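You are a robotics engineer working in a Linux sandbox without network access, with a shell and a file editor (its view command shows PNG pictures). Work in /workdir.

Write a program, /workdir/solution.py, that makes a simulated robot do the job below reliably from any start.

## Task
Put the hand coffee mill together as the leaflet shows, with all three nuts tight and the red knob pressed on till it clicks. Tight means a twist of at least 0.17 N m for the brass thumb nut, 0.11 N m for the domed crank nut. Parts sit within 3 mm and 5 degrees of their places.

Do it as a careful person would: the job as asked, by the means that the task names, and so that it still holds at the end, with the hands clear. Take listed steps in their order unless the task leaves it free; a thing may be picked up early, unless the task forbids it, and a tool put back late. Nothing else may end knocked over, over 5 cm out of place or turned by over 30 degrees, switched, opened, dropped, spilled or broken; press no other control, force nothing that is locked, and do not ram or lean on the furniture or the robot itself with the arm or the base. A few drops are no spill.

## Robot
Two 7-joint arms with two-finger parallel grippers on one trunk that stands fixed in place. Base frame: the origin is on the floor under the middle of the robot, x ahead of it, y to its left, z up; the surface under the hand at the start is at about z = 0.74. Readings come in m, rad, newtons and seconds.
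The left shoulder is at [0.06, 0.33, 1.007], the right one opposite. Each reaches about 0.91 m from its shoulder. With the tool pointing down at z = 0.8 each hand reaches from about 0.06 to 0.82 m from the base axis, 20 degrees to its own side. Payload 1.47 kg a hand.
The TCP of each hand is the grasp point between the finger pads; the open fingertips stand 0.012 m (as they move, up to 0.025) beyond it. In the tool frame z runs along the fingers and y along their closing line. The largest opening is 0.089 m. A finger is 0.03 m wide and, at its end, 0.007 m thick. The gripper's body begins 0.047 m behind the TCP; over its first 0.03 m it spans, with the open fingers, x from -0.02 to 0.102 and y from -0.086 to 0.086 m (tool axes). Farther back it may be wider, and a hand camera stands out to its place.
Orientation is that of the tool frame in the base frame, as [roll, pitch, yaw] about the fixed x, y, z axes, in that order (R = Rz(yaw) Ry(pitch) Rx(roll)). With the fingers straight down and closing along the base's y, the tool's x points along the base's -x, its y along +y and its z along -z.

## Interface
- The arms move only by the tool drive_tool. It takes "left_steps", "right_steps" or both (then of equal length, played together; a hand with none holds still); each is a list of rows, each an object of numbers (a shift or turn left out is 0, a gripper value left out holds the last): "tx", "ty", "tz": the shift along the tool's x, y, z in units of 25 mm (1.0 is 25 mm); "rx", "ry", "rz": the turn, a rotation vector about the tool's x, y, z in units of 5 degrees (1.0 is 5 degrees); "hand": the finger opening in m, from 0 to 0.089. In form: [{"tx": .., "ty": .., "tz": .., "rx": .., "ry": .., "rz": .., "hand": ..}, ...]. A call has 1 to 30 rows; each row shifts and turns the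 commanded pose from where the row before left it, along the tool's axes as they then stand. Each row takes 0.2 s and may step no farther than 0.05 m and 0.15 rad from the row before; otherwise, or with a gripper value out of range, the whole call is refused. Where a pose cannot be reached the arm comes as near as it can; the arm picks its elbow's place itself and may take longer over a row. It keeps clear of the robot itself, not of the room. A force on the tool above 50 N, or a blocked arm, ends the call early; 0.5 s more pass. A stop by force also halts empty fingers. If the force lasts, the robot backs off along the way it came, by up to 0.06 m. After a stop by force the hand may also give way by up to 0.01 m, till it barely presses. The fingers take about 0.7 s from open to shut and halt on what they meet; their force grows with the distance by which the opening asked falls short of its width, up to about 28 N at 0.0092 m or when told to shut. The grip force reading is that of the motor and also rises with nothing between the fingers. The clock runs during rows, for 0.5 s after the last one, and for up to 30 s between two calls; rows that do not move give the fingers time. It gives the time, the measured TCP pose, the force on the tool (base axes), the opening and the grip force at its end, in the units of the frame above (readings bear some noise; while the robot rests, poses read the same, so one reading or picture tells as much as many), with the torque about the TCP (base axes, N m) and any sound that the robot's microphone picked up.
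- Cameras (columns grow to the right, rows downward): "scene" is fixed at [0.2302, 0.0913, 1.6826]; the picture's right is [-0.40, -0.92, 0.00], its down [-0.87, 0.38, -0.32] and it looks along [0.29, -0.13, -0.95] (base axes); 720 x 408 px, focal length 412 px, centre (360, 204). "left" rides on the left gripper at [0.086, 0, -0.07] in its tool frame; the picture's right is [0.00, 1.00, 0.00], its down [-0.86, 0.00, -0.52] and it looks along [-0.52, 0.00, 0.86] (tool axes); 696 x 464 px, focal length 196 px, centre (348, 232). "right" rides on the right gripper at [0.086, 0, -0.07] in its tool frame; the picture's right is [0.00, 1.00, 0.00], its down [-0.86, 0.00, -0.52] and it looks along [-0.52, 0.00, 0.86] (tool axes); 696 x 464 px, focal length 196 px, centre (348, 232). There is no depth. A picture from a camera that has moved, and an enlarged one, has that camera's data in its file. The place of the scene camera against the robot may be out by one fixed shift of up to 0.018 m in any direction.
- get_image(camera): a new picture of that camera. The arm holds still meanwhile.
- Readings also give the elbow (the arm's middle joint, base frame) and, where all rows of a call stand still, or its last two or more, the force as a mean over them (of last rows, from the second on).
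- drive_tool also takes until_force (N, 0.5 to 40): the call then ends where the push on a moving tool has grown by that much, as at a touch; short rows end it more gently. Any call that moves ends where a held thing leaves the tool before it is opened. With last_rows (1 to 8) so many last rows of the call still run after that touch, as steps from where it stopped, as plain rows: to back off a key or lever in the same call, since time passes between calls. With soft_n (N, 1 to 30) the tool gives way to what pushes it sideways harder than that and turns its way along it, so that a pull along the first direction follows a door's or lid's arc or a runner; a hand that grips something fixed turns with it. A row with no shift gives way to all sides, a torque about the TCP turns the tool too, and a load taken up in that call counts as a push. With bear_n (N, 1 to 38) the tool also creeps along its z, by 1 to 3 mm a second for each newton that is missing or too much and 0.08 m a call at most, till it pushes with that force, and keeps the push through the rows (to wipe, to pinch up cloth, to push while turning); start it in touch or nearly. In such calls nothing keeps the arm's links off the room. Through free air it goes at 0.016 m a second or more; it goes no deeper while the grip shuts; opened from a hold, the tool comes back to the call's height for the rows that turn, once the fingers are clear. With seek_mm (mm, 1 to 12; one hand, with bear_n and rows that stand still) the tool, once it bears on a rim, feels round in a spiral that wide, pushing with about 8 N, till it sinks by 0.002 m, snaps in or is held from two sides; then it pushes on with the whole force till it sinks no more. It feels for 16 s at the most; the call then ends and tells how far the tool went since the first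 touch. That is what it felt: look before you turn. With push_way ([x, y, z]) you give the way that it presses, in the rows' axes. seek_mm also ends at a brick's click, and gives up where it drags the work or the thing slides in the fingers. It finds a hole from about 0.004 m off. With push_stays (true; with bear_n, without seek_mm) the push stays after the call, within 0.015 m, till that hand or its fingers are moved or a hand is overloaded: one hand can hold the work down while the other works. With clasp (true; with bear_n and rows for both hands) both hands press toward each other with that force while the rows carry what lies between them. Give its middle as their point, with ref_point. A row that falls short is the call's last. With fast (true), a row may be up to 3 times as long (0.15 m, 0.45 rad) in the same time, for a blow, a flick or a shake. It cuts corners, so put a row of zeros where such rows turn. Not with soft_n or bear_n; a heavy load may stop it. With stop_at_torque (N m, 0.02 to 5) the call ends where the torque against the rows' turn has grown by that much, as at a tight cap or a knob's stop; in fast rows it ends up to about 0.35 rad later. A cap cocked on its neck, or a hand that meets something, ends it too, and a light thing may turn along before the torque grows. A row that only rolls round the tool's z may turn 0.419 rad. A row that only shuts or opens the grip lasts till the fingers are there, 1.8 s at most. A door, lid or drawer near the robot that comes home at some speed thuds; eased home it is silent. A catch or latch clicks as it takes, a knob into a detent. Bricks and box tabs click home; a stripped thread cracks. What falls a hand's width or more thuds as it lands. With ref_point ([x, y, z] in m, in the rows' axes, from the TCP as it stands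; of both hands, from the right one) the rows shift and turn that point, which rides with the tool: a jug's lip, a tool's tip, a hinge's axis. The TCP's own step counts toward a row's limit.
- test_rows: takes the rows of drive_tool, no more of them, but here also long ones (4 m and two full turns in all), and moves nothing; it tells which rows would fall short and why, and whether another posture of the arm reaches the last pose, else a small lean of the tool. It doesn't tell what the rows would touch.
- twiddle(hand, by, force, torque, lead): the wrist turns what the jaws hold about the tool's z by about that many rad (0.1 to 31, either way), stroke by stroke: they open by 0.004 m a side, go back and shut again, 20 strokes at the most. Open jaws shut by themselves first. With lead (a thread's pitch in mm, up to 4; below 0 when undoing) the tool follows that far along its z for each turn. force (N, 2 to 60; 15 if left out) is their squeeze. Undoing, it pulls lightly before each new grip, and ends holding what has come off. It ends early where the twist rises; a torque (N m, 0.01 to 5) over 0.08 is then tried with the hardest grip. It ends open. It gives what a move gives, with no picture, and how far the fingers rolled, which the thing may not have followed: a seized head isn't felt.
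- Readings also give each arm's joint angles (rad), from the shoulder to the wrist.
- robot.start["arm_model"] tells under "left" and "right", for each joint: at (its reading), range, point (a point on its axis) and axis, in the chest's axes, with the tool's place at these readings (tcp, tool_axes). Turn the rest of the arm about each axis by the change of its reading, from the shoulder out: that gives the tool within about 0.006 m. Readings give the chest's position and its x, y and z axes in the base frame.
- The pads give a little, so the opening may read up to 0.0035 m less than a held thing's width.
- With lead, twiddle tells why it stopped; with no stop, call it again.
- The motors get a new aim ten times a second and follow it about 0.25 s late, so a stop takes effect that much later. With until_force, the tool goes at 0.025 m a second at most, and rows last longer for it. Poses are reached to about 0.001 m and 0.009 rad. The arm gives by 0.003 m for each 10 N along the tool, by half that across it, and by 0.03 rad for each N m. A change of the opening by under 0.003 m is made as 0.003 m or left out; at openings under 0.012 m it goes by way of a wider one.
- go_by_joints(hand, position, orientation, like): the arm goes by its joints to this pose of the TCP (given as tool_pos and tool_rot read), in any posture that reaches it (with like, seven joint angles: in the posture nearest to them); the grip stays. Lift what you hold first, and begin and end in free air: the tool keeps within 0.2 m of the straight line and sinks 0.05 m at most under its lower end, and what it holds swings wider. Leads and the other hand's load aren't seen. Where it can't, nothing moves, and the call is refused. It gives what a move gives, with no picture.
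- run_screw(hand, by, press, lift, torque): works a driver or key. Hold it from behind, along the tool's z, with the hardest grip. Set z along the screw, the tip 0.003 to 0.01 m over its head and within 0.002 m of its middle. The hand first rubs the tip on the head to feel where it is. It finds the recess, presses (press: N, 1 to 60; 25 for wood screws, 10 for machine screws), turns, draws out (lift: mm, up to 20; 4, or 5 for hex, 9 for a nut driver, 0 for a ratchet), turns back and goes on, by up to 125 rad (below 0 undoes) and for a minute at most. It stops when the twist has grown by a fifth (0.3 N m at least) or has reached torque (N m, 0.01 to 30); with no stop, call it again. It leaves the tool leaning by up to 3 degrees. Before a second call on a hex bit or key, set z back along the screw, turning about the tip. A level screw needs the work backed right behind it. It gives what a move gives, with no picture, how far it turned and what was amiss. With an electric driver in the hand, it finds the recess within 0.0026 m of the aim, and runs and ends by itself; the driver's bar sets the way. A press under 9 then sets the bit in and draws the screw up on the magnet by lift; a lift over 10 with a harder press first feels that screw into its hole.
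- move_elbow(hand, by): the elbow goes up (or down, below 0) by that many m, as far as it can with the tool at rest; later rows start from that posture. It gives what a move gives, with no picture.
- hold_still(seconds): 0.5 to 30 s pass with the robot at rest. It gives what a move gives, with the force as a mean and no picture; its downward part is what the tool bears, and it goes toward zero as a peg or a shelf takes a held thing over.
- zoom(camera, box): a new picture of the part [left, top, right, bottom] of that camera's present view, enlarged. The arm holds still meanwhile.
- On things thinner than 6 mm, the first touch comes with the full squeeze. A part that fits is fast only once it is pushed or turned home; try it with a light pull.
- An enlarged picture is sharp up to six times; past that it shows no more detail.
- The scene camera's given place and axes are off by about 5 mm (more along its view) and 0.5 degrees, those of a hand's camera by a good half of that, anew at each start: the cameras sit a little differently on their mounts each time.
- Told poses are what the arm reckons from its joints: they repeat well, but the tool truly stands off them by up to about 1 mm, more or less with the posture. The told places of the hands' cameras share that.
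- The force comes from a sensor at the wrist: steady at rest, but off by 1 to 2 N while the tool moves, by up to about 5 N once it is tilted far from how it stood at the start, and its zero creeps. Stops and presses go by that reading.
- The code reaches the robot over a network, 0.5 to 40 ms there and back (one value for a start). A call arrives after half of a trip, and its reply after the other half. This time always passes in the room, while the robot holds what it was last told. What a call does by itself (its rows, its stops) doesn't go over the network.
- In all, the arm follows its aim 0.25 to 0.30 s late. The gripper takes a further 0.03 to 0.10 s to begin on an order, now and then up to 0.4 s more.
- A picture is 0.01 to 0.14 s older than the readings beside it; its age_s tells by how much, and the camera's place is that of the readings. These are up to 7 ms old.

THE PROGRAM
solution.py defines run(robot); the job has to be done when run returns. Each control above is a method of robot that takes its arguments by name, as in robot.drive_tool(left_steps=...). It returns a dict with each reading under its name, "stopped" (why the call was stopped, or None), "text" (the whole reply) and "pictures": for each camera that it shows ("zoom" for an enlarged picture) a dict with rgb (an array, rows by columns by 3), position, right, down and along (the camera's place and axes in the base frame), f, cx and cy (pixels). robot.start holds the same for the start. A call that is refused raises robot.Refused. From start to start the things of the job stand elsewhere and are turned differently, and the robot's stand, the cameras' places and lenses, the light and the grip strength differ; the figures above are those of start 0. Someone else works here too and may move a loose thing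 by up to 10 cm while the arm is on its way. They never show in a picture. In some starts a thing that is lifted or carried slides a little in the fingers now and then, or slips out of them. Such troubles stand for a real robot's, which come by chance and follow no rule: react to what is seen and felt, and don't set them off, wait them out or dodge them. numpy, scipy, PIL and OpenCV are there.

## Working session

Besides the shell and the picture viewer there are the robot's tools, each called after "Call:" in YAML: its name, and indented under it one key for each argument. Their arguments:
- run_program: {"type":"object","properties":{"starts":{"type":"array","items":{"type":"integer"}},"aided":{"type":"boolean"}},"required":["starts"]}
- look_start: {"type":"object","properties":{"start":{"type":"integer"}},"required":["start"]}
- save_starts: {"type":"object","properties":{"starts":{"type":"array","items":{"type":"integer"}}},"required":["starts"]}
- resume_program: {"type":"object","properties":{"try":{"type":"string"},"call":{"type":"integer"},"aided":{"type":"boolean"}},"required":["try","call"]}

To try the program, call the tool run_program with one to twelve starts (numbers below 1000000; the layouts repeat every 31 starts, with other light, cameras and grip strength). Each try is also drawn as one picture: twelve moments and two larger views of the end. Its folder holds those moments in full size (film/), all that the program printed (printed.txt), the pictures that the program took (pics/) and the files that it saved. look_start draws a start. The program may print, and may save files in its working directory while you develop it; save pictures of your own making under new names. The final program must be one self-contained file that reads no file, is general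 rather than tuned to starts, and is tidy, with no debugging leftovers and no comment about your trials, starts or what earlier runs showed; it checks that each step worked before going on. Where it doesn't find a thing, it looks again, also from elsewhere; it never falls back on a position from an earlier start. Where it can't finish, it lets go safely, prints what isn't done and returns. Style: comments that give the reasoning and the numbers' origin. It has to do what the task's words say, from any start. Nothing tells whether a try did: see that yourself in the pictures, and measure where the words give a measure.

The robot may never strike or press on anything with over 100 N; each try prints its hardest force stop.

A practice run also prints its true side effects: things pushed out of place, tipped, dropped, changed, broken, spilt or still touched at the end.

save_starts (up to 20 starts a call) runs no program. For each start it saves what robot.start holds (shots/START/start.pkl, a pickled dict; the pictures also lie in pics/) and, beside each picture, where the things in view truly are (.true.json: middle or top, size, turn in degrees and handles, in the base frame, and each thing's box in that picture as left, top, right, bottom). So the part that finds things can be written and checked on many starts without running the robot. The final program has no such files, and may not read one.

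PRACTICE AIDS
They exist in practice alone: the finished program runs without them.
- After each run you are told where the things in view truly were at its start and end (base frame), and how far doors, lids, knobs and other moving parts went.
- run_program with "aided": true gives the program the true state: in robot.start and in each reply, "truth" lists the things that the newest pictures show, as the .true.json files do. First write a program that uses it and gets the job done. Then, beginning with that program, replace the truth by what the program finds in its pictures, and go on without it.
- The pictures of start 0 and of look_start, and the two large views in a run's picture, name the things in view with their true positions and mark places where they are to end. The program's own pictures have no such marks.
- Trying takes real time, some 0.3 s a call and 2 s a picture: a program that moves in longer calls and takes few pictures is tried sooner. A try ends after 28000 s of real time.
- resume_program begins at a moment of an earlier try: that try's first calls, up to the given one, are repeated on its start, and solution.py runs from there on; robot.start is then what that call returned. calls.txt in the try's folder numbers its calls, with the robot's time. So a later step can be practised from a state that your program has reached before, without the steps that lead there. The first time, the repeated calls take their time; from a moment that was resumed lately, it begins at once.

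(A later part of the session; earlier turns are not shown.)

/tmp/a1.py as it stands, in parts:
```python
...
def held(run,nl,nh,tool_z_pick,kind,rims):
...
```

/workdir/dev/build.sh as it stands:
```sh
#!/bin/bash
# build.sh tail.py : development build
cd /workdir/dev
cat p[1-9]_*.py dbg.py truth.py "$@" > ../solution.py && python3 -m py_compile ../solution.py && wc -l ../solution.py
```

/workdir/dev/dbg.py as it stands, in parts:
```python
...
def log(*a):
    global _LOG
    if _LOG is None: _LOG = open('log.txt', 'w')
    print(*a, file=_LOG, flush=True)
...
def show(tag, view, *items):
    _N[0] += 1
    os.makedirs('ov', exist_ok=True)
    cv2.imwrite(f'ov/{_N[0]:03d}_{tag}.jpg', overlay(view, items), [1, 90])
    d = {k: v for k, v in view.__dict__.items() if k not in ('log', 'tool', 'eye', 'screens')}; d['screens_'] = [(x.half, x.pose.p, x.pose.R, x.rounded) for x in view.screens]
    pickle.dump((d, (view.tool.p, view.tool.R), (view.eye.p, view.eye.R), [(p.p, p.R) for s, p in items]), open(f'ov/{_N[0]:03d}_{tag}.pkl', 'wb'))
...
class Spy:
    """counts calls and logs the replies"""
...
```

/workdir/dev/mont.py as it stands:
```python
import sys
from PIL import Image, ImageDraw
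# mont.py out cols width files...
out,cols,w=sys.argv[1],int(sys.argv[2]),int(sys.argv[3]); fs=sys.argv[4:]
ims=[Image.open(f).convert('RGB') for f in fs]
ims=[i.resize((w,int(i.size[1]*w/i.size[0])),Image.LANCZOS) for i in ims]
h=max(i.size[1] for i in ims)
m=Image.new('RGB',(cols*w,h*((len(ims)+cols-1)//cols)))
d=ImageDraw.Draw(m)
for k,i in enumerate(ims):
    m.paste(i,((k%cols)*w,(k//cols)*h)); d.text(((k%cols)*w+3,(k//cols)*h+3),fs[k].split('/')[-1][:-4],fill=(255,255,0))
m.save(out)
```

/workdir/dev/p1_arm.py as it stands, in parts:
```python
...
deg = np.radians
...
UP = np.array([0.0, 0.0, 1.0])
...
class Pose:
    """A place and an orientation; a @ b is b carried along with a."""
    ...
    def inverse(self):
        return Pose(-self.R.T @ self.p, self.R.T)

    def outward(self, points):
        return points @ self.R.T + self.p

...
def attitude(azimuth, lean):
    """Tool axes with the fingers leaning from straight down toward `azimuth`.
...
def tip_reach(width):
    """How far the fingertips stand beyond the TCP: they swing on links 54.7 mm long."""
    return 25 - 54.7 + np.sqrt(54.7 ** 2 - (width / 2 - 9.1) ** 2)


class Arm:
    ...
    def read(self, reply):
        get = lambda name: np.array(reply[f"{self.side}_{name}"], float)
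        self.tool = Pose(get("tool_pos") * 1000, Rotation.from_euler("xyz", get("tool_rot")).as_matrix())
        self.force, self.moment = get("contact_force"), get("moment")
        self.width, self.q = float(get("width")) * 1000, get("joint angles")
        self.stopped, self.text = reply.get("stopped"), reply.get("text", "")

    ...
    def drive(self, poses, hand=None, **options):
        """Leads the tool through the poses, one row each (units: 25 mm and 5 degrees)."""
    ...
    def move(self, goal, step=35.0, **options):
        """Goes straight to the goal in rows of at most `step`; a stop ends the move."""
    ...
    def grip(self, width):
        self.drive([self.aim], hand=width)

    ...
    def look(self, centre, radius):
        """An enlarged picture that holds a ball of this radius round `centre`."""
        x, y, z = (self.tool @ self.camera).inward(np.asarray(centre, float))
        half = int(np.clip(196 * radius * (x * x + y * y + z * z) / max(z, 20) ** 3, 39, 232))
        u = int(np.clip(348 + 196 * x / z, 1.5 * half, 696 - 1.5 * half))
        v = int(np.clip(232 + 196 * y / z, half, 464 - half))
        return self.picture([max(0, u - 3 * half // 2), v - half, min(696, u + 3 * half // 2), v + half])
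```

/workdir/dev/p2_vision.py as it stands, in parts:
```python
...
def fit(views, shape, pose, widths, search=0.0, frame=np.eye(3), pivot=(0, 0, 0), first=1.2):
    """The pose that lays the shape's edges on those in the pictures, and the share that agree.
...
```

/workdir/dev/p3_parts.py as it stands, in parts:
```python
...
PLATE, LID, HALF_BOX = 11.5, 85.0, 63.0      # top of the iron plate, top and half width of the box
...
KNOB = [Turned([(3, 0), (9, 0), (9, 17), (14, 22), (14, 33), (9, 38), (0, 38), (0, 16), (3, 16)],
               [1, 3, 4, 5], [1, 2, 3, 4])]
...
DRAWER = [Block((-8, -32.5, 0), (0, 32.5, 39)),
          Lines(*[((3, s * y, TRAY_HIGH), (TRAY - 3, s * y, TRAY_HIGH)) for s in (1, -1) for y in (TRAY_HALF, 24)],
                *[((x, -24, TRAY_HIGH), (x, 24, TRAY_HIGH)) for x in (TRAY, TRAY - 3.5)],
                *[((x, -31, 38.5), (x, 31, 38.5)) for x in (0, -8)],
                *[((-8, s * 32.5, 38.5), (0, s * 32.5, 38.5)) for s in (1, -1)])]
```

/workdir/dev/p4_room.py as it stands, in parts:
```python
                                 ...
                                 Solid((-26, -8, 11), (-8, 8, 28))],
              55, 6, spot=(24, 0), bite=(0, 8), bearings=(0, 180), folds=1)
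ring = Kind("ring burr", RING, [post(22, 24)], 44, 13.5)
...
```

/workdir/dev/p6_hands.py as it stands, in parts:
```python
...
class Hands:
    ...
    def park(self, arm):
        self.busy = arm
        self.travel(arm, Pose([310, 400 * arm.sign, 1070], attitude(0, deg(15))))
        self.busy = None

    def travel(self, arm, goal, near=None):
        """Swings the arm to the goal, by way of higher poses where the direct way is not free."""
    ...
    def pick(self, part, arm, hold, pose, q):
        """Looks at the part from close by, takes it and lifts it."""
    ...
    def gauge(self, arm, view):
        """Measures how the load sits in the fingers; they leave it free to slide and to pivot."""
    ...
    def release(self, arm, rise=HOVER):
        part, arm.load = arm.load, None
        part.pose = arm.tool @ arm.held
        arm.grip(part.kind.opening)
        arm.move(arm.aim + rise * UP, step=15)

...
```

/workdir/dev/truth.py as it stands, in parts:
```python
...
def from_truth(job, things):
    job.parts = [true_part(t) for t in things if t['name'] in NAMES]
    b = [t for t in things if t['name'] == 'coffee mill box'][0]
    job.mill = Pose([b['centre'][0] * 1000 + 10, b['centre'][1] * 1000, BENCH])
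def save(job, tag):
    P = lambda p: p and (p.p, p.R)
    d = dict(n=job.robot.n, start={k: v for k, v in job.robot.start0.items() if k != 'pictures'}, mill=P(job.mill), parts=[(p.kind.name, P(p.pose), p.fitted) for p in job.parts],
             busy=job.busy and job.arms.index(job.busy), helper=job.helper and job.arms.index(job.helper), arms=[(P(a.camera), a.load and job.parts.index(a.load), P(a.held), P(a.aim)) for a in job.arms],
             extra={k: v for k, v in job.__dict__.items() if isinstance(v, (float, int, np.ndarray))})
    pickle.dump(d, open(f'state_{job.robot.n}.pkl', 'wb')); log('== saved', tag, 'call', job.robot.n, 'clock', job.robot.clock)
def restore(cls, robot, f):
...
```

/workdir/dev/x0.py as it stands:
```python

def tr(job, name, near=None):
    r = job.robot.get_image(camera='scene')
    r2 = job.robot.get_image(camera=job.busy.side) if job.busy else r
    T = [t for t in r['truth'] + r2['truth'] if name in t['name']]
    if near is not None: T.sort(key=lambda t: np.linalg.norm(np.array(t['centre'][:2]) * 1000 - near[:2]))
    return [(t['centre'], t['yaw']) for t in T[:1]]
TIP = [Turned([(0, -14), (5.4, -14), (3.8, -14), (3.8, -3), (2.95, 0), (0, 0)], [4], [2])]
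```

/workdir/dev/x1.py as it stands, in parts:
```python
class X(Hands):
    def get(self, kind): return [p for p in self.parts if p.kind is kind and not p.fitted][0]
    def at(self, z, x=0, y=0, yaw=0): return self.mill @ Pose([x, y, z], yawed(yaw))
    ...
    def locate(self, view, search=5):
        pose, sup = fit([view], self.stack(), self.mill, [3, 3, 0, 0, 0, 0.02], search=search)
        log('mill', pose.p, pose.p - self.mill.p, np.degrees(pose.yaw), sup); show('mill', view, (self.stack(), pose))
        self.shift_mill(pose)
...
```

View /tmp/m1.png

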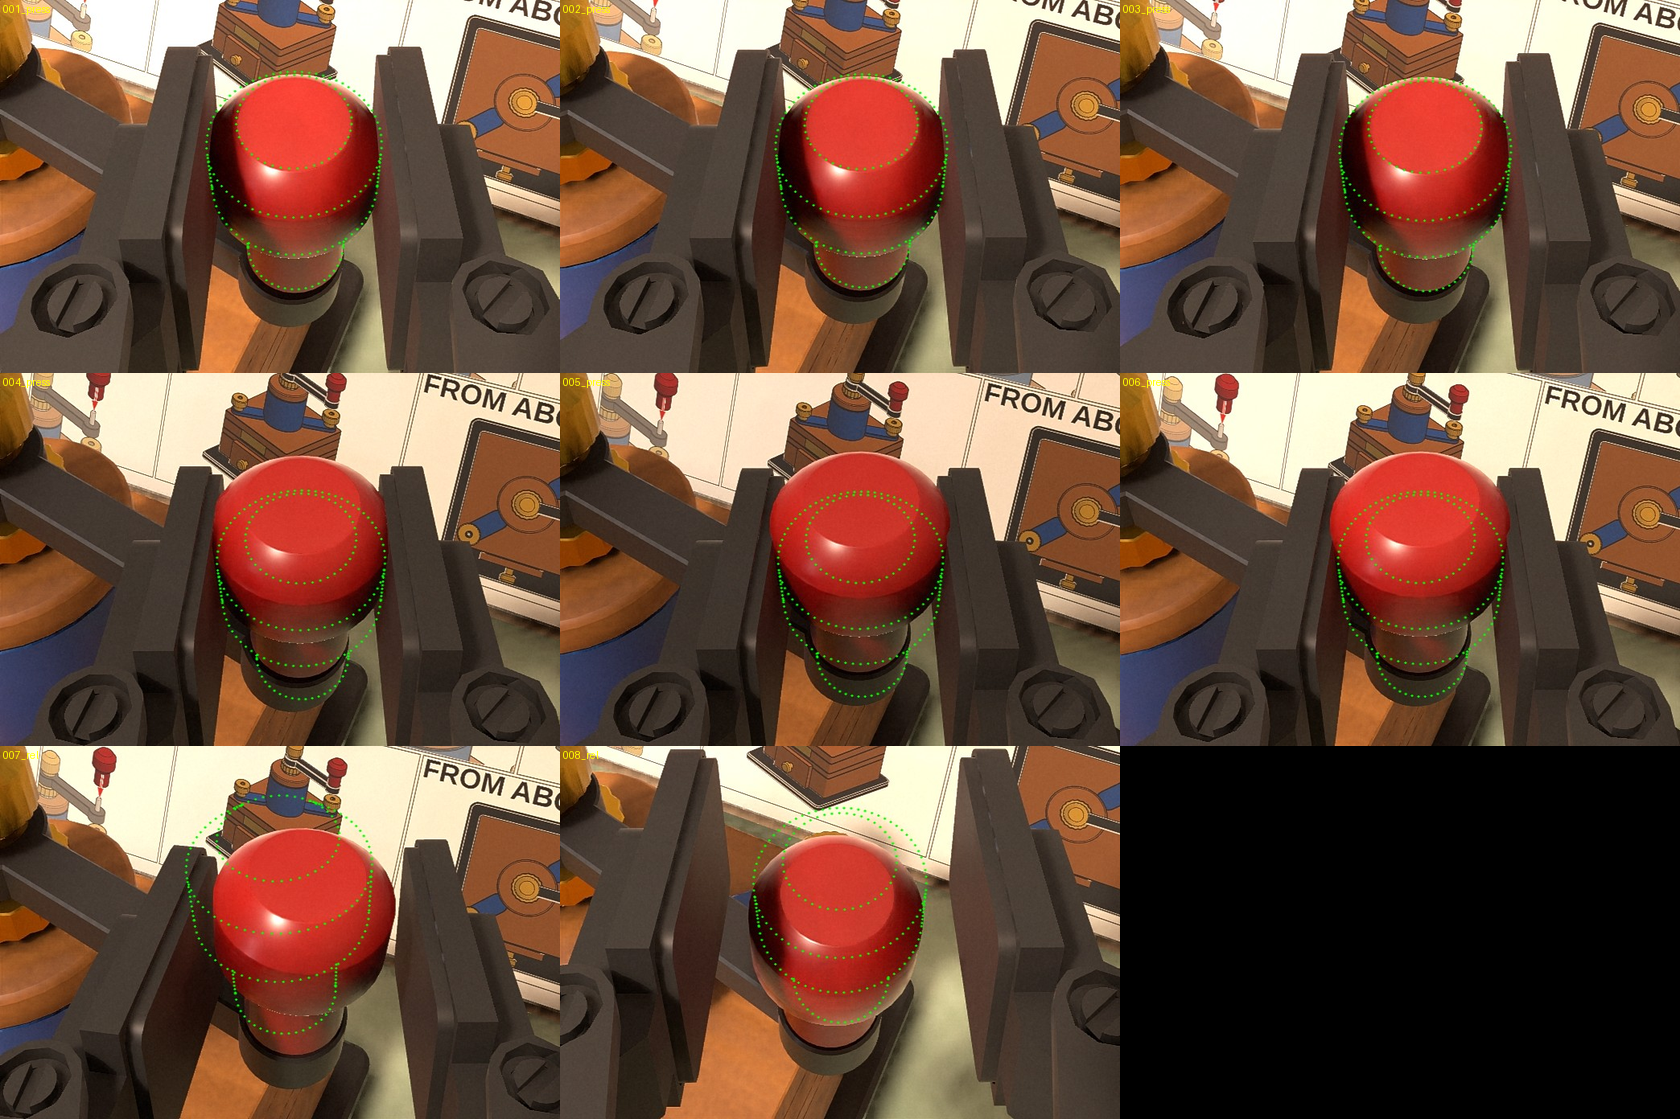

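```bash
cd /workdir/dev; cat > x3.py <<'EOF'

def run(robot):
    job = restore(X, robot, '/workdir/runs/031_start0/state_559.pkl')
    arm = job.arms[1]; goal = job.goal; part = arm.load; side = arm.aim; q = arm.q
    job.release(arm, 0)
    v = arm.look(goal + 5 * UP, 14); show('rel', v)
    arm.move(arm.aim + 50 * UP, step=10)
    v = arm.look(goal + 15 * UP, 30)
    p, sup = fit([v], KNOB, Pose(goal), [3, 3, 1, .03, .03, 0], search=4); log(p.p - goal, np.degrees(p.tilt), sup); show('rel', v, (KNOB, p))
    top = p.outward(38 * UP)
    arm.grip(0)
    R = attitude(deg(20), deg(15)); tool = Pose(top - R @ [-12, 0, 26] * [1, 1, 1], R)
    R = attitude(deg(20), deg(0)); tool = Pose(top - R @ [0, 0, 26], R)
    job.travel(arm, tool + 30 * UP)
    arm.move(tool + 8 * UP, step=5, until_force=4)
    arm.move(tool - 8 * UP, step=2, until_force=3); log('touch', arm.tool.p - tool.p)
    save(job, 'touch')
    for f in (8, 12, 15, 18, 21, 24, 27, 30):
        arm.drive([arm.aim] * 8, bear_n=f); log('press', arm.tool.p - tool.p, repr(arm.text[-20:]))
        v = arm.look(goal + 25 * UP, 30); show('press', v)
        if 'heard' in arm.text: break
    arm.move(arm.aim + 40 * UP, step=4)
    arm.grip(38)
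    job.travel(arm, side + 50 * UP, q)
    v = arm.look(goal + 15 * UP, 30)
    p, sup = fit([v], KNOB, Pose(goal), [3, 3, 1, .03, .03, 0], search=4); log(p.p - goal, np.degrees(p.tilt), sup); show('rel', v, (KNOB, p))
    arm.move(side, step=4, until_force=4)
    v = arm.look(goal + 5 * UP, 14); show('rel', v)
    arm.grip(0); arm.move(arm.aim + 12 * UP, step=1, until_force=4)
    v = arm.look(goal + 5 * UP, 14); show('pull', v)
    job.robot.hold_still(seconds=0.5)
    arm.grip(38); arm.move(arm.aim + 50 * UP, step=10)
    save(job, 'knob')
EOF
./build.sh x0.py x1.py x3.py
```

```text
1093 ../solution.py
```

Call:
resume_program:
  try: "031_start0"
  call: 559
  aided: true

```text
start 0: the program ran to its end; ended at 881 s after 33 calls; force stops 0; side effects: none; picture: runs/034_start0/film.png
truly, at the start (base frame, m): grounds drawer middle [0.565, 0.121, 0.759], turned -101.0 degrees; ring burr middle [0.43, -0.003, 0.752], turned 39.0 degrees; burr spindle middle [0.743, -0.24, 0.816], turned -90.0 degrees; bean hopper middle [0.632, -0.179, 0.765], turned -48.0 degrees; white bearing bush middle [0.414, -0.152, 0.751], turned -171.0 degrees; wooden hopper cover middle [0.706, 0.134, 0.745], turned -4.0 degrees; brass spacer collar middle [0.464, 0.169, 0.745], turned 39.0 degrees; crank arm middle [0.343, 0.128, 0.753], turned -159.0 degrees; brass thumb nut middle [0.544, 0.039, 0.749], turned -114.0 degrees; brass thumb nut middle [0.491, -0.143, 0.749], turned -144.0 degrees; domed crank nut middle [0.493, 0.041, 0.751], turned -115.0 degrees; red crank knob middle [0.659, -0.299, 0.754], turned 169.0 degrees; black handwheel middle [0.498, 0.248, 0.746], turned -90.0 degrees; black handwheel middle [0.574, 0.248, 0.746], turned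 -90.0 degrees; black handwheel middle [0.65, 0.248, 0.746], turned -90.0 degrees; coffee mill box middle [0.66, -0.035, 0.791], turned -90.0 degrees
truly, at the end (base frame, m): grounds drawer middle [0.565, 0.121, 0.759], turned -101.0 degrees; bean hopper middle [0.667, -0.039, 0.85], turned -91.0 degrees; wooden hopper cover middle [0.667, -0.039, 0.88], turned -36.0 degrees; brass spacer collar middle [0.667, -0.039, 0.894], turned -110.0 degrees; crank arm middle [0.662, -0.078, 0.911], turned -97.0 degrees; brass thumb nut middle [0.62, 0.012, 0.84], turned 150.0 degrees; brass thumb nut middle [0.714, -0.089, 0.84], turned 37.0 degrees; domed crank nut middle [0.667, -0.039, 0.922], turned 78.0 degrees; red crank knob middle [0.657, -0.119, 0.926], turned -158.0 degrees; coffee mill box middle [0.659, -0.038, 0.791], turned -92.0 degrees; spindle rest middle [0.743, -0.24, 0.753], turned -90.0 degrees; coffee mill leaflet middle [0.887, -0.02, 0.873], turned -90.0 degrees; blue index cap middle [0.462, 0.428, 0.747], turned -90.0 degrees; red index cap middle [0.462, 0.488, 0.747], turned -90.0 degrees; drip tower stand middle [0.533, -0.395, 0.854], turned -90.0 degrees; three-armed plate middle [0.702, -0.405, 0.746], turned -90.0 degrees
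```

```bash
cd /workdir; cat runs/034_start0/log.txt | cut -c1-320; python3 dev/mont.py /tmp/m1.png 4 450 runs/034_start0/ov/*.jpg
```

```text
   #560 t834.0 r drive 1  p[ 642.3 -125.1  941.8] F[-0.1, -0.4, 0.7] M[-0.04, 0.08, 0.05] w38.4
   #561 t834.8 r drive 1  p[ 642.3 -125.1  942. ] F[-0.2, -0.3, 0.6] M[-0.03, 0.07, 0.02] w38.4
   #563 t836.5 r drive 5  p[ 642.2 -124.3  991.3] F[-0.2, 0.0, 0.6] M[-0.03, 0.07, -0.01] w38.4
[-0.32 -0.21 -0.53] 2.309987491608202 0.9315764
   #565 t837.9 r drive 1  p[ 642.2 -124.5  991.5] F[-0.2, 0.0, 0.6] M[-0.03, 0.06, -0.01] w0.0
   #566 t841.3 r go_by 0  p[ 628.4 -129.2 1041.5] F[-0.2, -0.4, 0.7] M[-0.04, 0.09, 0.03] w0.0
   #567 t844.8 r go_by 0  p[ 642.6 -124.3 1053.5] F[-0.3, 0.1, 0.0] M[-0.03, -0.05, 0.0] w0.0
   #568 t845.7 r go_by 0  p[ 657.1 -119.2 1004.5] F[0.3, 0.7, 0.5] M[-0.13, 0.05, 0.0] w0.0
   #569 t847.3 r drive 5 {'until_force': 4} p[ 656.8 -119.6  981.7] F[-0.3, -0.2, 0.4] M[0.01, -0.06, -0.01] w0.0
   #570 t849.6 r drive 8 {'until_force': 3} p[ 657.7 -120.1  970.1] F[-0.3, -0.4, 1.8] M[0.02, -0.03, -0.01] w0.0 stopped in row 8 (right hand): TOUCH
touch [ 0.46 -0.61 -3.41]
== saved touch call 570 clock 849.6
   #571 t851.8 r drive 8 {'bear_n': 8} p[ 658.3 -120.4  968.3] F[-0.8, -2.4, 8.0] M[-0.01, 0.01, 0.0] w0.0
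press [ 1.06 -0.91 -5.21] '[-0.0002, 0.0, 1.0]]'
   #573 t854.0 r drive 8 {'bear_n': 12} p[ 659.1 -120.9  967.5] F[-0.9, -3.2, 11.3] M[-0.05, 0.03, 0.02] w0.0
press [ 1.86 -1.41 -6.01] '[-0.0003, 0.0, 1.0]]'
   #575 t856.3 r drive 8 {'bear_n': 15} p[ 659.5 -121.5  967. ] F[-0.9, -4.0, 14.7] M[-0.02, -0.01, 0.02] w0.0
press [ 2.26 -2.01 -6.51] '[-0.0003, 0.0, 1.0]]'
   #577 t858.5 r drive 8 {'bear_n': 18} p[ 660.  -122.4  965.2] F[-1.0, -3.9, 17.9] M[-0.12, -0.05, 0.02] w0.0 heard: snap
press [ 2.76 -2.91 -8.31] '1, 1.0]]\nheard: snap'
   #579 t861.1 r drive 10  p[ 658.3 -119.5  990.7] F[0.0, 0.2, -0.1] M[-0.04, -0.01, -0.01] w0.0
   #580 t862.3 r drive 1  p[ 658.3 -119.6  990.7] F[0.1, 0.0, -0.1] M[-0.01, 0.0, -0.02] w38.1
   #581 t865.4 r go_by 0  p[ 643.4 -125.  1040.9] F[-0.6, 0.0, 0.5] M[-0.02, -0.08, -0.03] w38.1
   #582 t868.9 r go_by 0  p[ 627.5 -130.1 1042.5] F[0.0, 0.2, 0.5] M[-0.04, 0.05, -0.01] w38.1
   #583 t870.1 r go_by 0  p[ 642.4 -124.8  992.7] F[-0.4, -0.2, 0.0] M[0.0, -0.01, 0.01] w38.1
[ 0.44 -0.34 -1.86] 2.738322262706883 0.9008605
   #585 t873.5 r drive 13 {'until_force': 4} p[ 642.3 -124.9  942.2] F[0.0, -0.3, 0.7] M[-0.03, 0.09, 0.04] w38.1
   #587 t874.5 r drive 1  p[ 642.3 -124.9  942.3] F[0.1, -0.2, 0.7] M[-0.02, 0.06, 0.02] w28.1
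   #588 t876.8 r drive 12 {'until_force': 4} p[ 642.7 -124.1  948.5] F[-0.1, 0.3, -1.7] M[-0.15, 0.11, 0.01] w27.5 stopped in row 9 (right hand): TOUCH
   #590 t878.0 r hold_ 0 {'seconds': 0.5} p[ 642.5 -124.6  948.2] F[0.2, 1.3, -0.8] M[-0.06, 0.11, 0.01] w27.5
   #591 t878.9 r drive 1  p[ 642.4 -124.5  948.2] F[-0.3, 0.0, 0.5] M[-0.03, 0.07, -0.01] w38.4
   #592 t880.5 r drive 5  p[ 642.1 -125.1  998.1] F[0.0, -0.2, 0.4] M[-0.02, 0.05, 0.02] w38.4
== saved knob call 592 clock 880.5
```

View /tmp/m1.png

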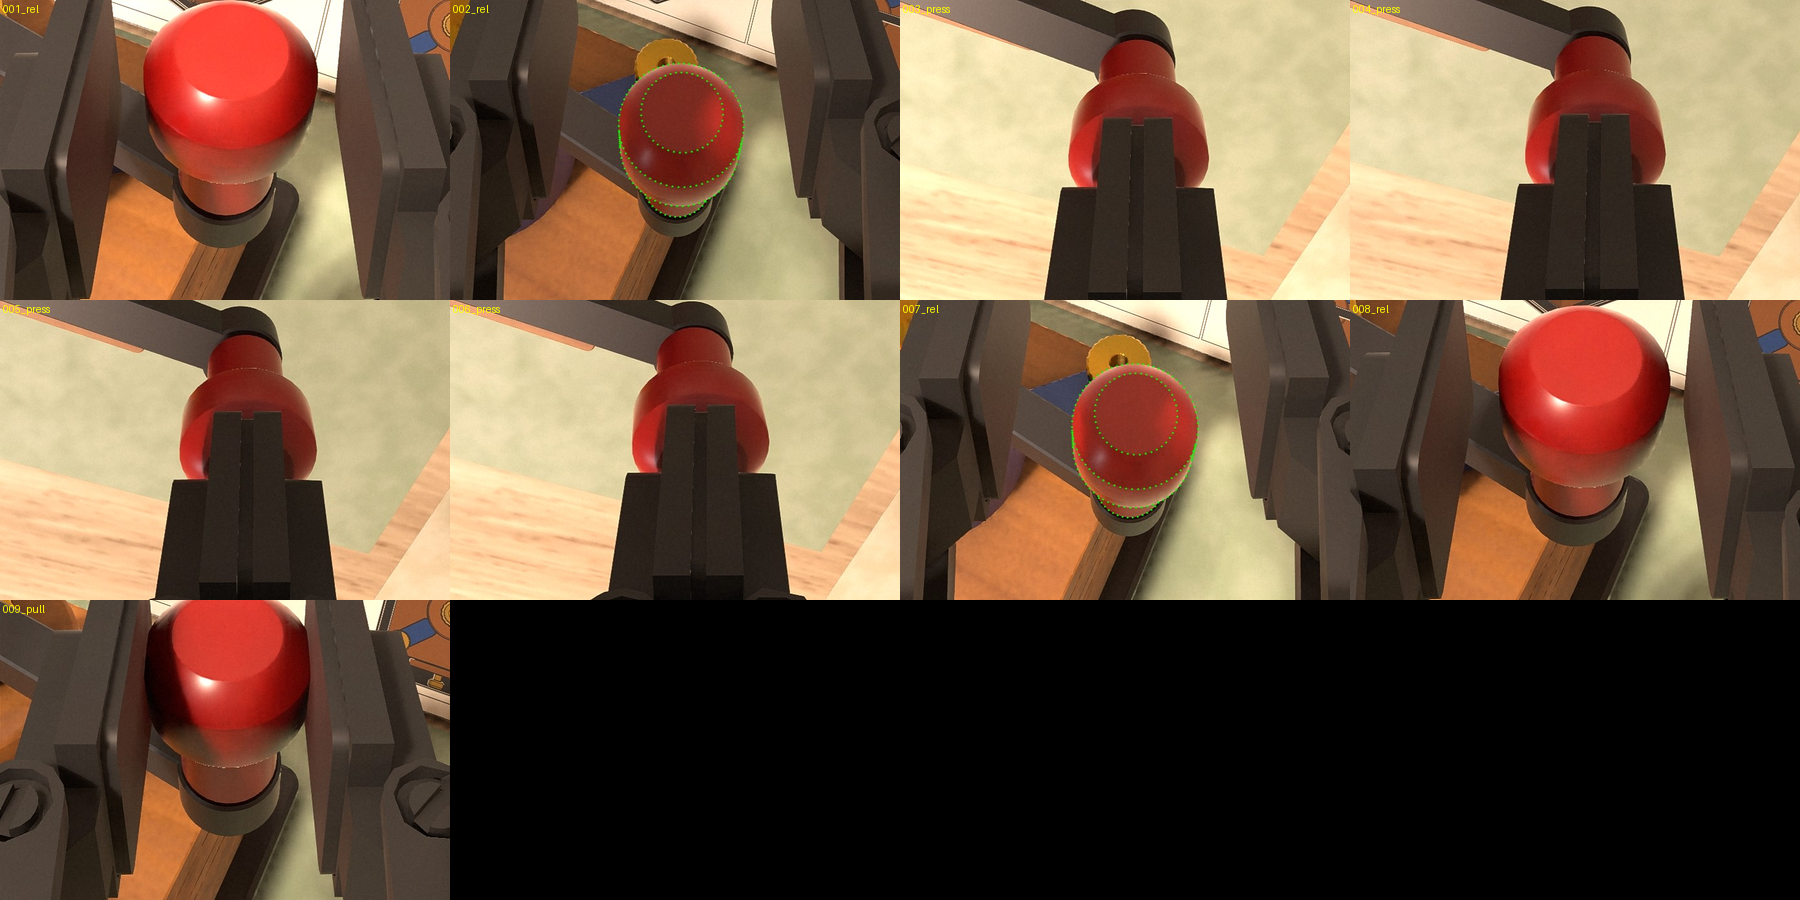

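```bash
cd /workdir/dev; cat > x3.py <<'EOF'

def run(robot):
    job = X(Spy(robot)); from_truth(job, robot.start['truth'])
    T = pickle.load(open('/workdir/dev/camtruth.pkl', 'rb'))
    for arm in job.arms: arm.camera = Pose(*T[0, arm.side])
    job.busy = job.arms[1]; job.park(job.arms[0]); job.park(job.arms[1])
    part = job.get(drawer)
    back = np.array([-1., 0, 0])
    seat = Pose([-63 - 86 + 35, 0, PLATE + 1.5])
    plan = job.plan(part, [job.mill @ seat], 45 * back + 5 * UP)
    arm = plan[0]; job.pick(part, *plan)
    job.gauge(arm, arm.look((arm.tool @ arm.held).outward(np.array([40, 0, 20.])), 65))
    tool = job.mill @ seat @ arm.held.inverse()
    job.travel(arm, tool + 50 * back + 50 * UP)
    arm.move(tool + 45 * back + 3 * UP, step=10, until_force=4)
    view = arm.look(job.mill.outward(np.array([-50, 0, 50.])), 90)
    job.gauge(arm, view); job.locate(view)
    save(job, 'before')
    tool = job.mill @ seat @ arm.held.inverse()
    arm.move(tool + 45 * back, step=4, until_force=4)
    arm.move(tool, step=3, until_force=3)
    view = arm.look(job.mill.outward(np.array([-70, 0, 40.])), 70); show('in', view, (DRAWER, arm.tool @ arm.held))
    arm.move(tool - 2 * UP, step=1, until_force=2)
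    job.release(arm, 50)
    view = arm.look(job.mill.outward(np.array([-70, 0, 40.])), 70); show('rel', view, (DRAWER, part.pose))
    arm.grip(0)
    R = attitude(0, deg(55))
    home = Pose(job.mill.outward(np.array([-63 - 26, 0, PLATE + 19.5])) - R @ [8, 0, 26], R)
    arm.move(home + 70 * back + 50 * UP); arm.move(home + 62 * back, step=10, until_force=4)
    view = arm.look(job.mill.outward(np.array([-110, 0, 30.])), 60); show('push', view, (DRAWER, part.pose))
    save(job, 'push')
    arm.move(home - 6 * back, step=3, until_force=3); log('home', arm.tool.p - home.p)
    view = arm.look(job.mill.outward(np.array([-75, 0, 30.])), 50); show('push', view, (DRAWER, job.at(PLATE, -63)))
    arm.move(arm.aim + 20 * back); arm.move(arm.aim + 60 * UP)
    view = arm.look(job.mill.outward(np.array([-75, 0, 30.])), 50); show('push', view, (DRAWER, job.at(PLATE, -63)))
    job.robot.get_image(camera=arm.side)
    save(job, 'drawer')
EOF
./build.sh x0.py x1.py x3.py
```

```text
1097 ../solution.py
```

Call:
run_program:
  starts: [0]
  aided: true

```text
start 0: the program crashed; ended at 21 s after 8 calls; force stops 0; side effects: mill drawer is still touched; picture: runs/035_start0/film.png
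truly, at the start (base frame, m): grounds drawer middle [0.565, 0.121, 0.759], turned -101.0 degrees; ring burr middle [0.43, -0.003, 0.752], turned 39.0 degrees; burr spindle middle [0.743, -0.24, 0.816], turned -90.0 degrees; bean hopper middle [0.632, -0.179, 0.765], turned -48.0 degrees; white bearing bush middle [0.414, -0.152, 0.751], turned -171.0 degrees; wooden hopper cover middle [0.706, 0.134, 0.745], turned -4.0 degrees; brass spacer collar middle [0.464, 0.169, 0.745], turned 39.0 degrees; crank arm middle [0.343, 0.128, 0.753], turned -159.0 degrees; brass thumb nut middle [0.544, 0.039, 0.749], turned -114.0 degrees; brass thumb nut middle [0.491, -0.143, 0.749], turned -144.0 degrees; domed crank nut middle [0.493, 0.041, 0.751], turned -115.0 degrees; red crank knob middle [0.659, -0.299, 0.754], turned 169.0 degrees; black handwheel middle [0.498, 0.248, 0.746], turned -90.0 degrees; black handwheel middle [0.574, 0.248, 0.746], turned -90.0 degrees; black handwheel middle [0.65, 0.248, 0.746], turned -90.0 degrees; coffee mill box middle [0.66, -0.035, 0.791], turned -90.0 degrees
truly, at the end (base frame, m): grounds drawer middle [0.565, 0.12, 0.759], turned -102.0 degrees; ring burr middle [0.43, -0.003, 0.752], turned 39.0 degrees; burr spindle middle [0.743, -0.24, 0.816], turned -90.0 degrees; bean hopper middle [0.632, -0.179, 0.765], turned -48.0 degrees; white bearing bush middle [0.414, -0.152, 0.751], turned -171.0 degrees; wooden hopper cover middle [0.706, 0.134, 0.745], turned -4.0 degrees; brass spacer collar middle [0.464, 0.169, 0.745], turned 39.0 degrees; crank arm middle [0.343, 0.128, 0.753], turned -159.0 degrees; brass thumb nut middle [0.544, 0.039, 0.749], turned -114.0 degrees; brass thumb nut middle [0.491, -0.143, 0.749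], turned -144.0 degrees; domed crank nut middle [0.493, 0.041, 0.751], turned -115.0 degrees; red crank knob middle [0.659, -0.299, 0.754], turned 169.0 degrees; black handwheel middle [0.574, 0.248, 0.746], turned -90.0 degrees; black handwheel middle [0.498, 0.248, 0.746], turned -90.0 degrees; black handwheel middle [0.65, 0.248, 0.746], turned -90.0 degrees; coffee mill box middle [0.66, -0.035, 0.791], turned -90.0 degrees
Traceback (most recent call last):
  File "solution.py", line 1071, in run
    arm = plan[0]; job.pick(part, *plan)
                   ~~~~~~~~^^^^^^^^^^^^^
  File "solution.py", line 876, in pick
    raise Trouble(f"the fingers did not close on the {kind.name}")
<run_path>.Trouble: the fingers did not close on the drawer
```

```bash
cd /workdir; cat runs/035_start0/log.txt | cut -c1-220; python3 dev/mont.py /tmp/m1.png 3 600 runs/035_start0/ov/*.jpg
```

```text
   #1 t4.4 l go_by 0  p[ 310.   400.3 1069.7] F[0.0, 0.1, 0.1] M[0.0, -0.01, -0.02] w88.7
   #2 t8.4 r go_by 0  p[ 309.9 -400.2 1069.4] F[-0.2, -0.1, 0.2] M[0.02, -0.01, -0.01] w88.7
plan drawer 4.277085325759639 ('right', np.float64(29.999999999999993), np.float64(-11.000000000000004))
   #3 t13.7 r go_by 0  p[551.9 123.3 833.6] F[0.2, -0.1, 0.4] M[0.02, 0.07, -0.02] w88.7
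   #4 t15.5 r drive 1  p[551.8 123.4 833.6] F[-0.5, -0.4, 0.3] M[0.06, -0.03, 0.01] w64.8
look drawer [536.41 127.7  740.  ] [ 1.34  0.88 -0.  ] 0.45099893971353106 0.52069765
   #6 t16.8 r drive 1  p[552.7 124.2 823.4] F[0.1, -0.3, 0.2] M[0.04, 0.05, 0.01] w64.8
   #7 t19.6 r drive 10 {'until_force': 6} p[552.4 124.4 773.2] F[-0.1, 0.0, 0.6] M[0.01, 0.04, -0.02] w64.8
   #8 t20.5 r drive 1  p[552.6 124.4 774. ] F[-0.1, -0.2, 0.7] M[0.04, 0.08, 0.0] w64.4
```

View /tmp/m1.png

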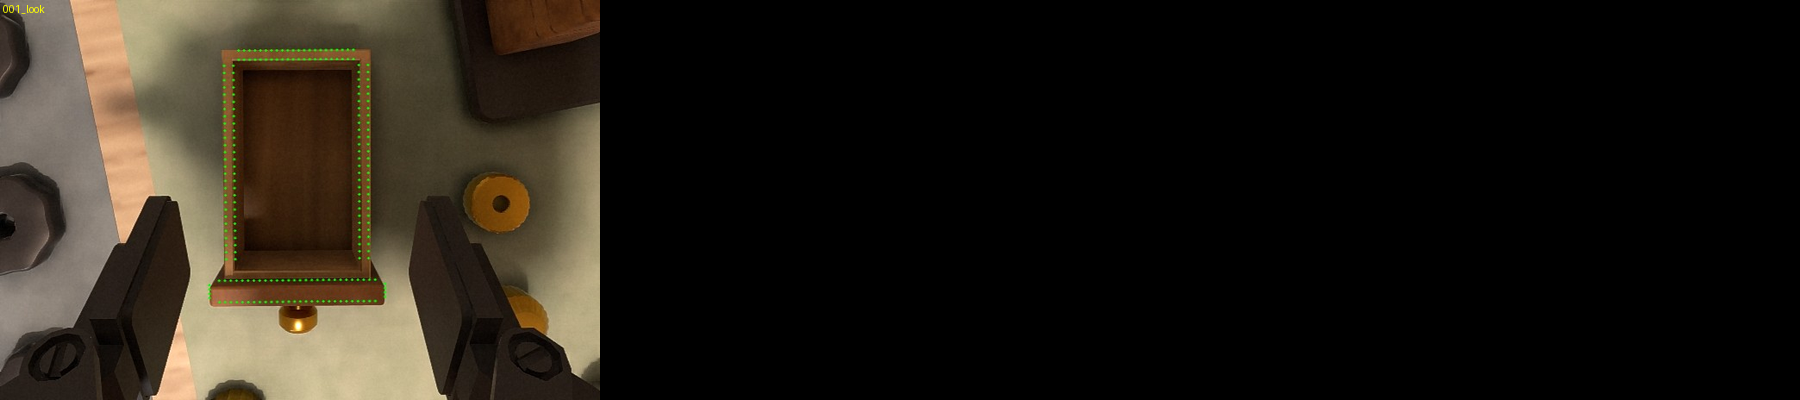

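```bash
cd /workdir/dev; python3 - <<'EOF'
s=open('p4_room.py').read()
s=s.replace("55, 6, spot=(24, 0), bite=(0, 8), bearings=(0, 180), folds=1)","65, 6, spot=(-4, 0), bite=(0, 12), bearings=(0, 180), folds=1)")
open('p4_room.py','w').write(s)
EOF
cat > x3.py <<'EOF'

def run(robot):
    job = X(Spy(robot)); from_truth(job, robot.start['truth'])
    T = pickle.load(open('/workdir/dev/camtruth.pkl', 'rb'))
    for arm in job.arms: arm.camera = Pose(*T[0, arm.side])
    job.busy = job.arms[1]; job.park(job.arms[0]); job.park(job.arms[1])
    part = job.get(drawer)
    back = np.array([-1., 0, 0])
    seat = Pose([-63 - 24, 0, PLATE + 1.5])
    plan = job.plan(part, [job.mill @ seat], 72 * back + 5 * UP)
    arm = plan[0]; job.pick(part, *plan)
    job.gauge(arm, arm.look((arm.tool @ arm.held).outward(np.array([40, 0, 20.])), 65))
    tool = job.mill @ seat @ arm.held.inverse()
    job.travel(arm, tool + 75 * back + 50 * UP)
    arm.move(tool + 72 * back + 3 * UP, step=10, until_force=4)
    view = arm.look(job.mill.outward(np.array([-70, 0, 50.])), 100)
    job.gauge(arm, view); job.locate(view)
    save(job, 'before')
    tool = job.mill @ seat @ arm.held.inverse()
    arm.move(tool + 70 * back, step=4, until_force=4)
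    arm.move(tool, step=4, until_force=3)
    view = arm.look(job.mill.outward(np.array([-70, 0, 40.])), 70); show('in', view, (DRAWER, arm.tool @ arm.held))
    arm.move(tool - 3 * UP, step=1, until_force=2)
    job.release(arm, 0)
    arm.move(arm.aim + 45 * back)
    view = arm.look(job.mill.outward(np.array([-80, 0, 40.])), 60); show('rel', view, (DRAWER, part.pose))
    arm.grip(34)
    R = arm.aim.R
    home = Pose(job.mill.outward(np.array([-63 - 8, 0, PLATE + 22])) - R @ [15.5, 0, tip_reach(34) + 1], R)
    arm.move(home + 32 * back, step=10, until_force=4)
    view = arm.look(job.mill.outward(np.array([-90, 0, 30.])), 60); show('push', view, (DRAWER, part.pose))
    save(job, 'push')
    arm.move(home - 6 * back, step=2, until_force=2.5); log('home', arm.tool.p - home.p)
    view = arm.look(job.mill.outward(np.array([-75, 0, 30.])), 50); show('push', view, (DRAWER, job.at(PLATE, -63)))
    arm.move(arm.aim + 20 * back); arm.move(arm.aim + 60 * UP)
    view = arm.look(job.mill.outward(np.array([-45, 0, 50.])), 80); show('push', view, (DRAWER, job.at(PLATE, -63))); job.locate(view)
    job.robot.get_image(camera=arm.side)
    save(job, 'drawer')
EOF
./build.sh x0.py x1.py x3.py
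```

```text
1098 ../solution.py
```

Call:
run_program:
  starts: [0]
  aided: true

```text
start 0: the program ran to its end; ended at 47 s after 31 calls; force stops 0; side effects: none; picture: runs/036_start0/film.png
truly, at the start (base frame, m): grounds drawer middle [0.565, 0.121, 0.759], turned -101.0 degrees; ring burr middle [0.43, -0.003, 0.752], turned 39.0 degrees; burr spindle middle [0.743, -0.24, 0.816], turned -90.0 degrees; bean hopper middle [0.632, -0.179, 0.765], turned -48.0 degrees; white bearing bush middle [0.414, -0.152, 0.751], turned -171.0 degrees; wooden hopper cover middle [0.706, 0.134, 0.745], turned -4.0 degrees; brass spacer collar middle [0.464, 0.169, 0.745], turned 39.0 degrees; crank arm middle [0.343, 0.128, 0.753], turned -159.0 degrees; brass thumb nut middle [0.544, 0.039, 0.749], turned -114.0 degrees; brass thumb nut middle [0.491, -0.143, 0.749], turned -144.0 degrees; domed crank nut middle [0.493, 0.041, 0.751], turned -115.0 degrees; red crank knob middle [0.659, -0.299, 0.754], turned 169.0 degrees; black handwheel middle [0.498, 0.248, 0.746], turned -90.0 degrees; black handwheel middle [0.574, 0.248, 0.746], turned -90.0 degrees; black handwheel middle [0.65, 0.248, 0.746], turned -90.0 degrees; coffee mill box middle [0.66, -0.035, 0.791], turned -90.0 degrees
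truly, at the end (base frame, m): grounds drawer middle [0.637, -0.034, 0.771], turned -90.0 degrees; ring burr middle [0.43, -0.003, 0.752], turned 39.0 degrees; burr spindle middle [0.743, -0.24, 0.816], turned -90.0 degrees; bean hopper middle [0.632, -0.179, 0.765], turned -48.0 degrees; white bearing bush middle [0.414, -0.152, 0.751], turned -171.0 degrees; wooden hopper cover middle [0.706, 0.134, 0.745], turned -4.0 degrees; brass spacer collar middle [0.464, 0.169, 0.745], turned 39.0 degrees; crank arm middle [0.343, 0.128, 0.753], turned -159.0 degrees; brass thumb nut middle [0.544, 0.039, 0.749], turned -114.0 degrees; brass thumb nut middle [0.491, -0.143, 0.749], turned -144.0 degrees; domed crank nut middle [0.493, 0.041, 0.751], turned -115.0 degrees; red crank knob middle [0.659, -0.299, 0.754], turned 169.0 degrees; coffee mill box middle [0.66, -0.035, 0.791], turned -90.0 degrees; spindle rest middle [0.743, -0.24, 0.753], turned -90.0 degrees; black handwheel middle [0.574, 0.248, 0.746], turned -90.0 degrees; black handwheel middle [0.498, 0.248, 0.746], turned -90.0 degrees
```

```bash
cd /workdir; cat runs/036_start0/log.txt | cut -c1-220; python3 dev/mont.py /tmp/m1.png 3 600 runs/036_start0/ov/*.jpg
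```

```text
   #1 t4.3 l go_by 0  p[ 309.8  399.8 1069.7] F[0.1, 0.1, 0.1] M[0.01, 0.01, -0.02] w88.7
   #2 t8.3 r go_by 0  p[ 310.1 -400.7 1069.8] F[0.1, 0.1, 0.9] M[-0.02, 0.04, -0.02] w88.7
plan drawer 4.367376962402483 ('right', np.float64(29.999999999999993), np.float64(-11.000000000000004))
   #3 t12.9 r go_by 0  p[527.8 127.4 832.7] F[0.1, -0.1, 0.6] M[0.03, 0.07, 0.0] w88.7
   #4 t14.7 r drive 1  p[526.8 128.5 831.6] F[0.0, -0.1, 0.3] M[0.03, 0.02, -0.01] w74.8
look drawer [535.96 128.03 740.  ] [ 0.9   1.21 -0.  ] 0.2893970277120352 0.51309097
   #6 t15.9 r drive 1  p[529.  129.4 821.8] F[-0.2, -0.3, 0.4] M[0.04, 0.01, 0.01] w74.8
   #7 t18.7 r drive 11 {'until_force': 6} p[527.4 129.6 771.9] F[0.0, -0.1, 0.5] M[0.03, 0.06, -0.01] w74.8
   #8 t20.2 r drive 1  p[527.4 129.7 772.1] F[0.0, -0.1, 0.7] M[0.03, 0.07, -0.01] w64.8
   #9 t21.9 r drive 5  p[527.2 128.9 831.6] F[0.3, -0.2, 0.0] M[0.05, 0.1, 0.0] w64.8
gauge drawer [-0.35 -0.04  1.46] [-0.32 -5.17  3.47] 0.5491628
   #11 t25.4 r go_by 0  p[471.4 -53.9 943.6] F[0.2, -0.1, 0.2] M[0.02, 0.11, -0.01] w64.8
   #12 t26.6 r go_by 0  p[498.5 -34.4 833.9] F[0.0, -0.3, -0.4] M[0.06, 0.07, 0.0] w64.8
   #13 t29.1 r drive 5 {'until_force': 4} p[501.5 -35.3 786.5] F[0.0, -0.2, -0.2] M[0.04, 0.06, 0.01] w64.8
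gauge drawer [0.55 0.06 0.67] [ 0.65  2.84 -0.62] 0.6132171
mill [668.34 -33.57 740.  ] [-1.66  1.43  0.  ] 0.055450360746088084 0.9411765
== saved before call 14 clock 29.1
   #15 t30.4 r drive 2 {'until_force': 4} p[502.8 -33.8 783.2] F[0.0, -0.5, 0.1] M[0.02, -0.03, 0.0] w64.8
   #16 t33.6 r drive 18 {'until_force': 3} p[548.3 -33.8 783.6] F[0.1, -0.5, 1.3] M[0.01, 0.04, -0.01] w64.8 stopped in row 13 (right hand): TOUCH
   #18 t34.8 r drive 25 {'until_force': 2} p[548.4 -33.6 783.6] F[0.5, 0.3, 1.0] M[-0.02, 0.05, -0.02] w64.8 stopped in row 2 (right hand): TOUCH
   #19 t35.8 r drive 1  p[548.3 -33.6 782.6] F[0.1, 0.2, 0.4] M[-0.01, 0.06, -0.02] w74.8
   #20 t36.6 r drive 1  p[548.3 -33.6 782.7] F[0.2, 0.0, 0.4] M[0.01, 0.07, -0.01] w74.8
   #21 t37.5 r drive 2  p[502.8 -34.1 783.2] F[-0.2, -0.1, -0.1] M[0.02, 0.0, -0.02] w74.8
   #23 t38.8 r drive 1  p[503.3 -33.6 782.9] F[0.1, -0.2, 0.4] M[0.04, 0.06, -0.01] w34.3
   #24 t40.7 r drive 4 {'until_force': 4} p[538.9 -33.9 787.7] F[-0.1, -0.2, 0.3] M[0.03, 0.03, 0.0] w34.3
== saved push call 25 clock 40.7
   #26 t45.2 r drive 19 {'until_force': 2.5} p[572.3 -33.5 787.1] F[-0.8, -0.2, 0.1] M[0.02, -0.03, -0.01] w34.3 stopped in row 19 (right hand): TOUCH
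home [ 1.16  0.1  -0.55]
   #28 t46.2 r drive 1  p[552.4 -33.9 787.6] F[-0.1, 0.2, 0.4] M[-0.01, 0.03, -0.03] w34.3
   #29 t47.2 r drive 2  p[552.  -33.7 846.7] F[-0.4, 0.0, 0.0] M[0.03, -0.02, -0.02] w34.3
mill [668.63 -33.72 740.  ] [ 0.29 -0.15  0.  ] -0.123829050675482 0.7024052
== saved drawer call 31 clock 47.2
```

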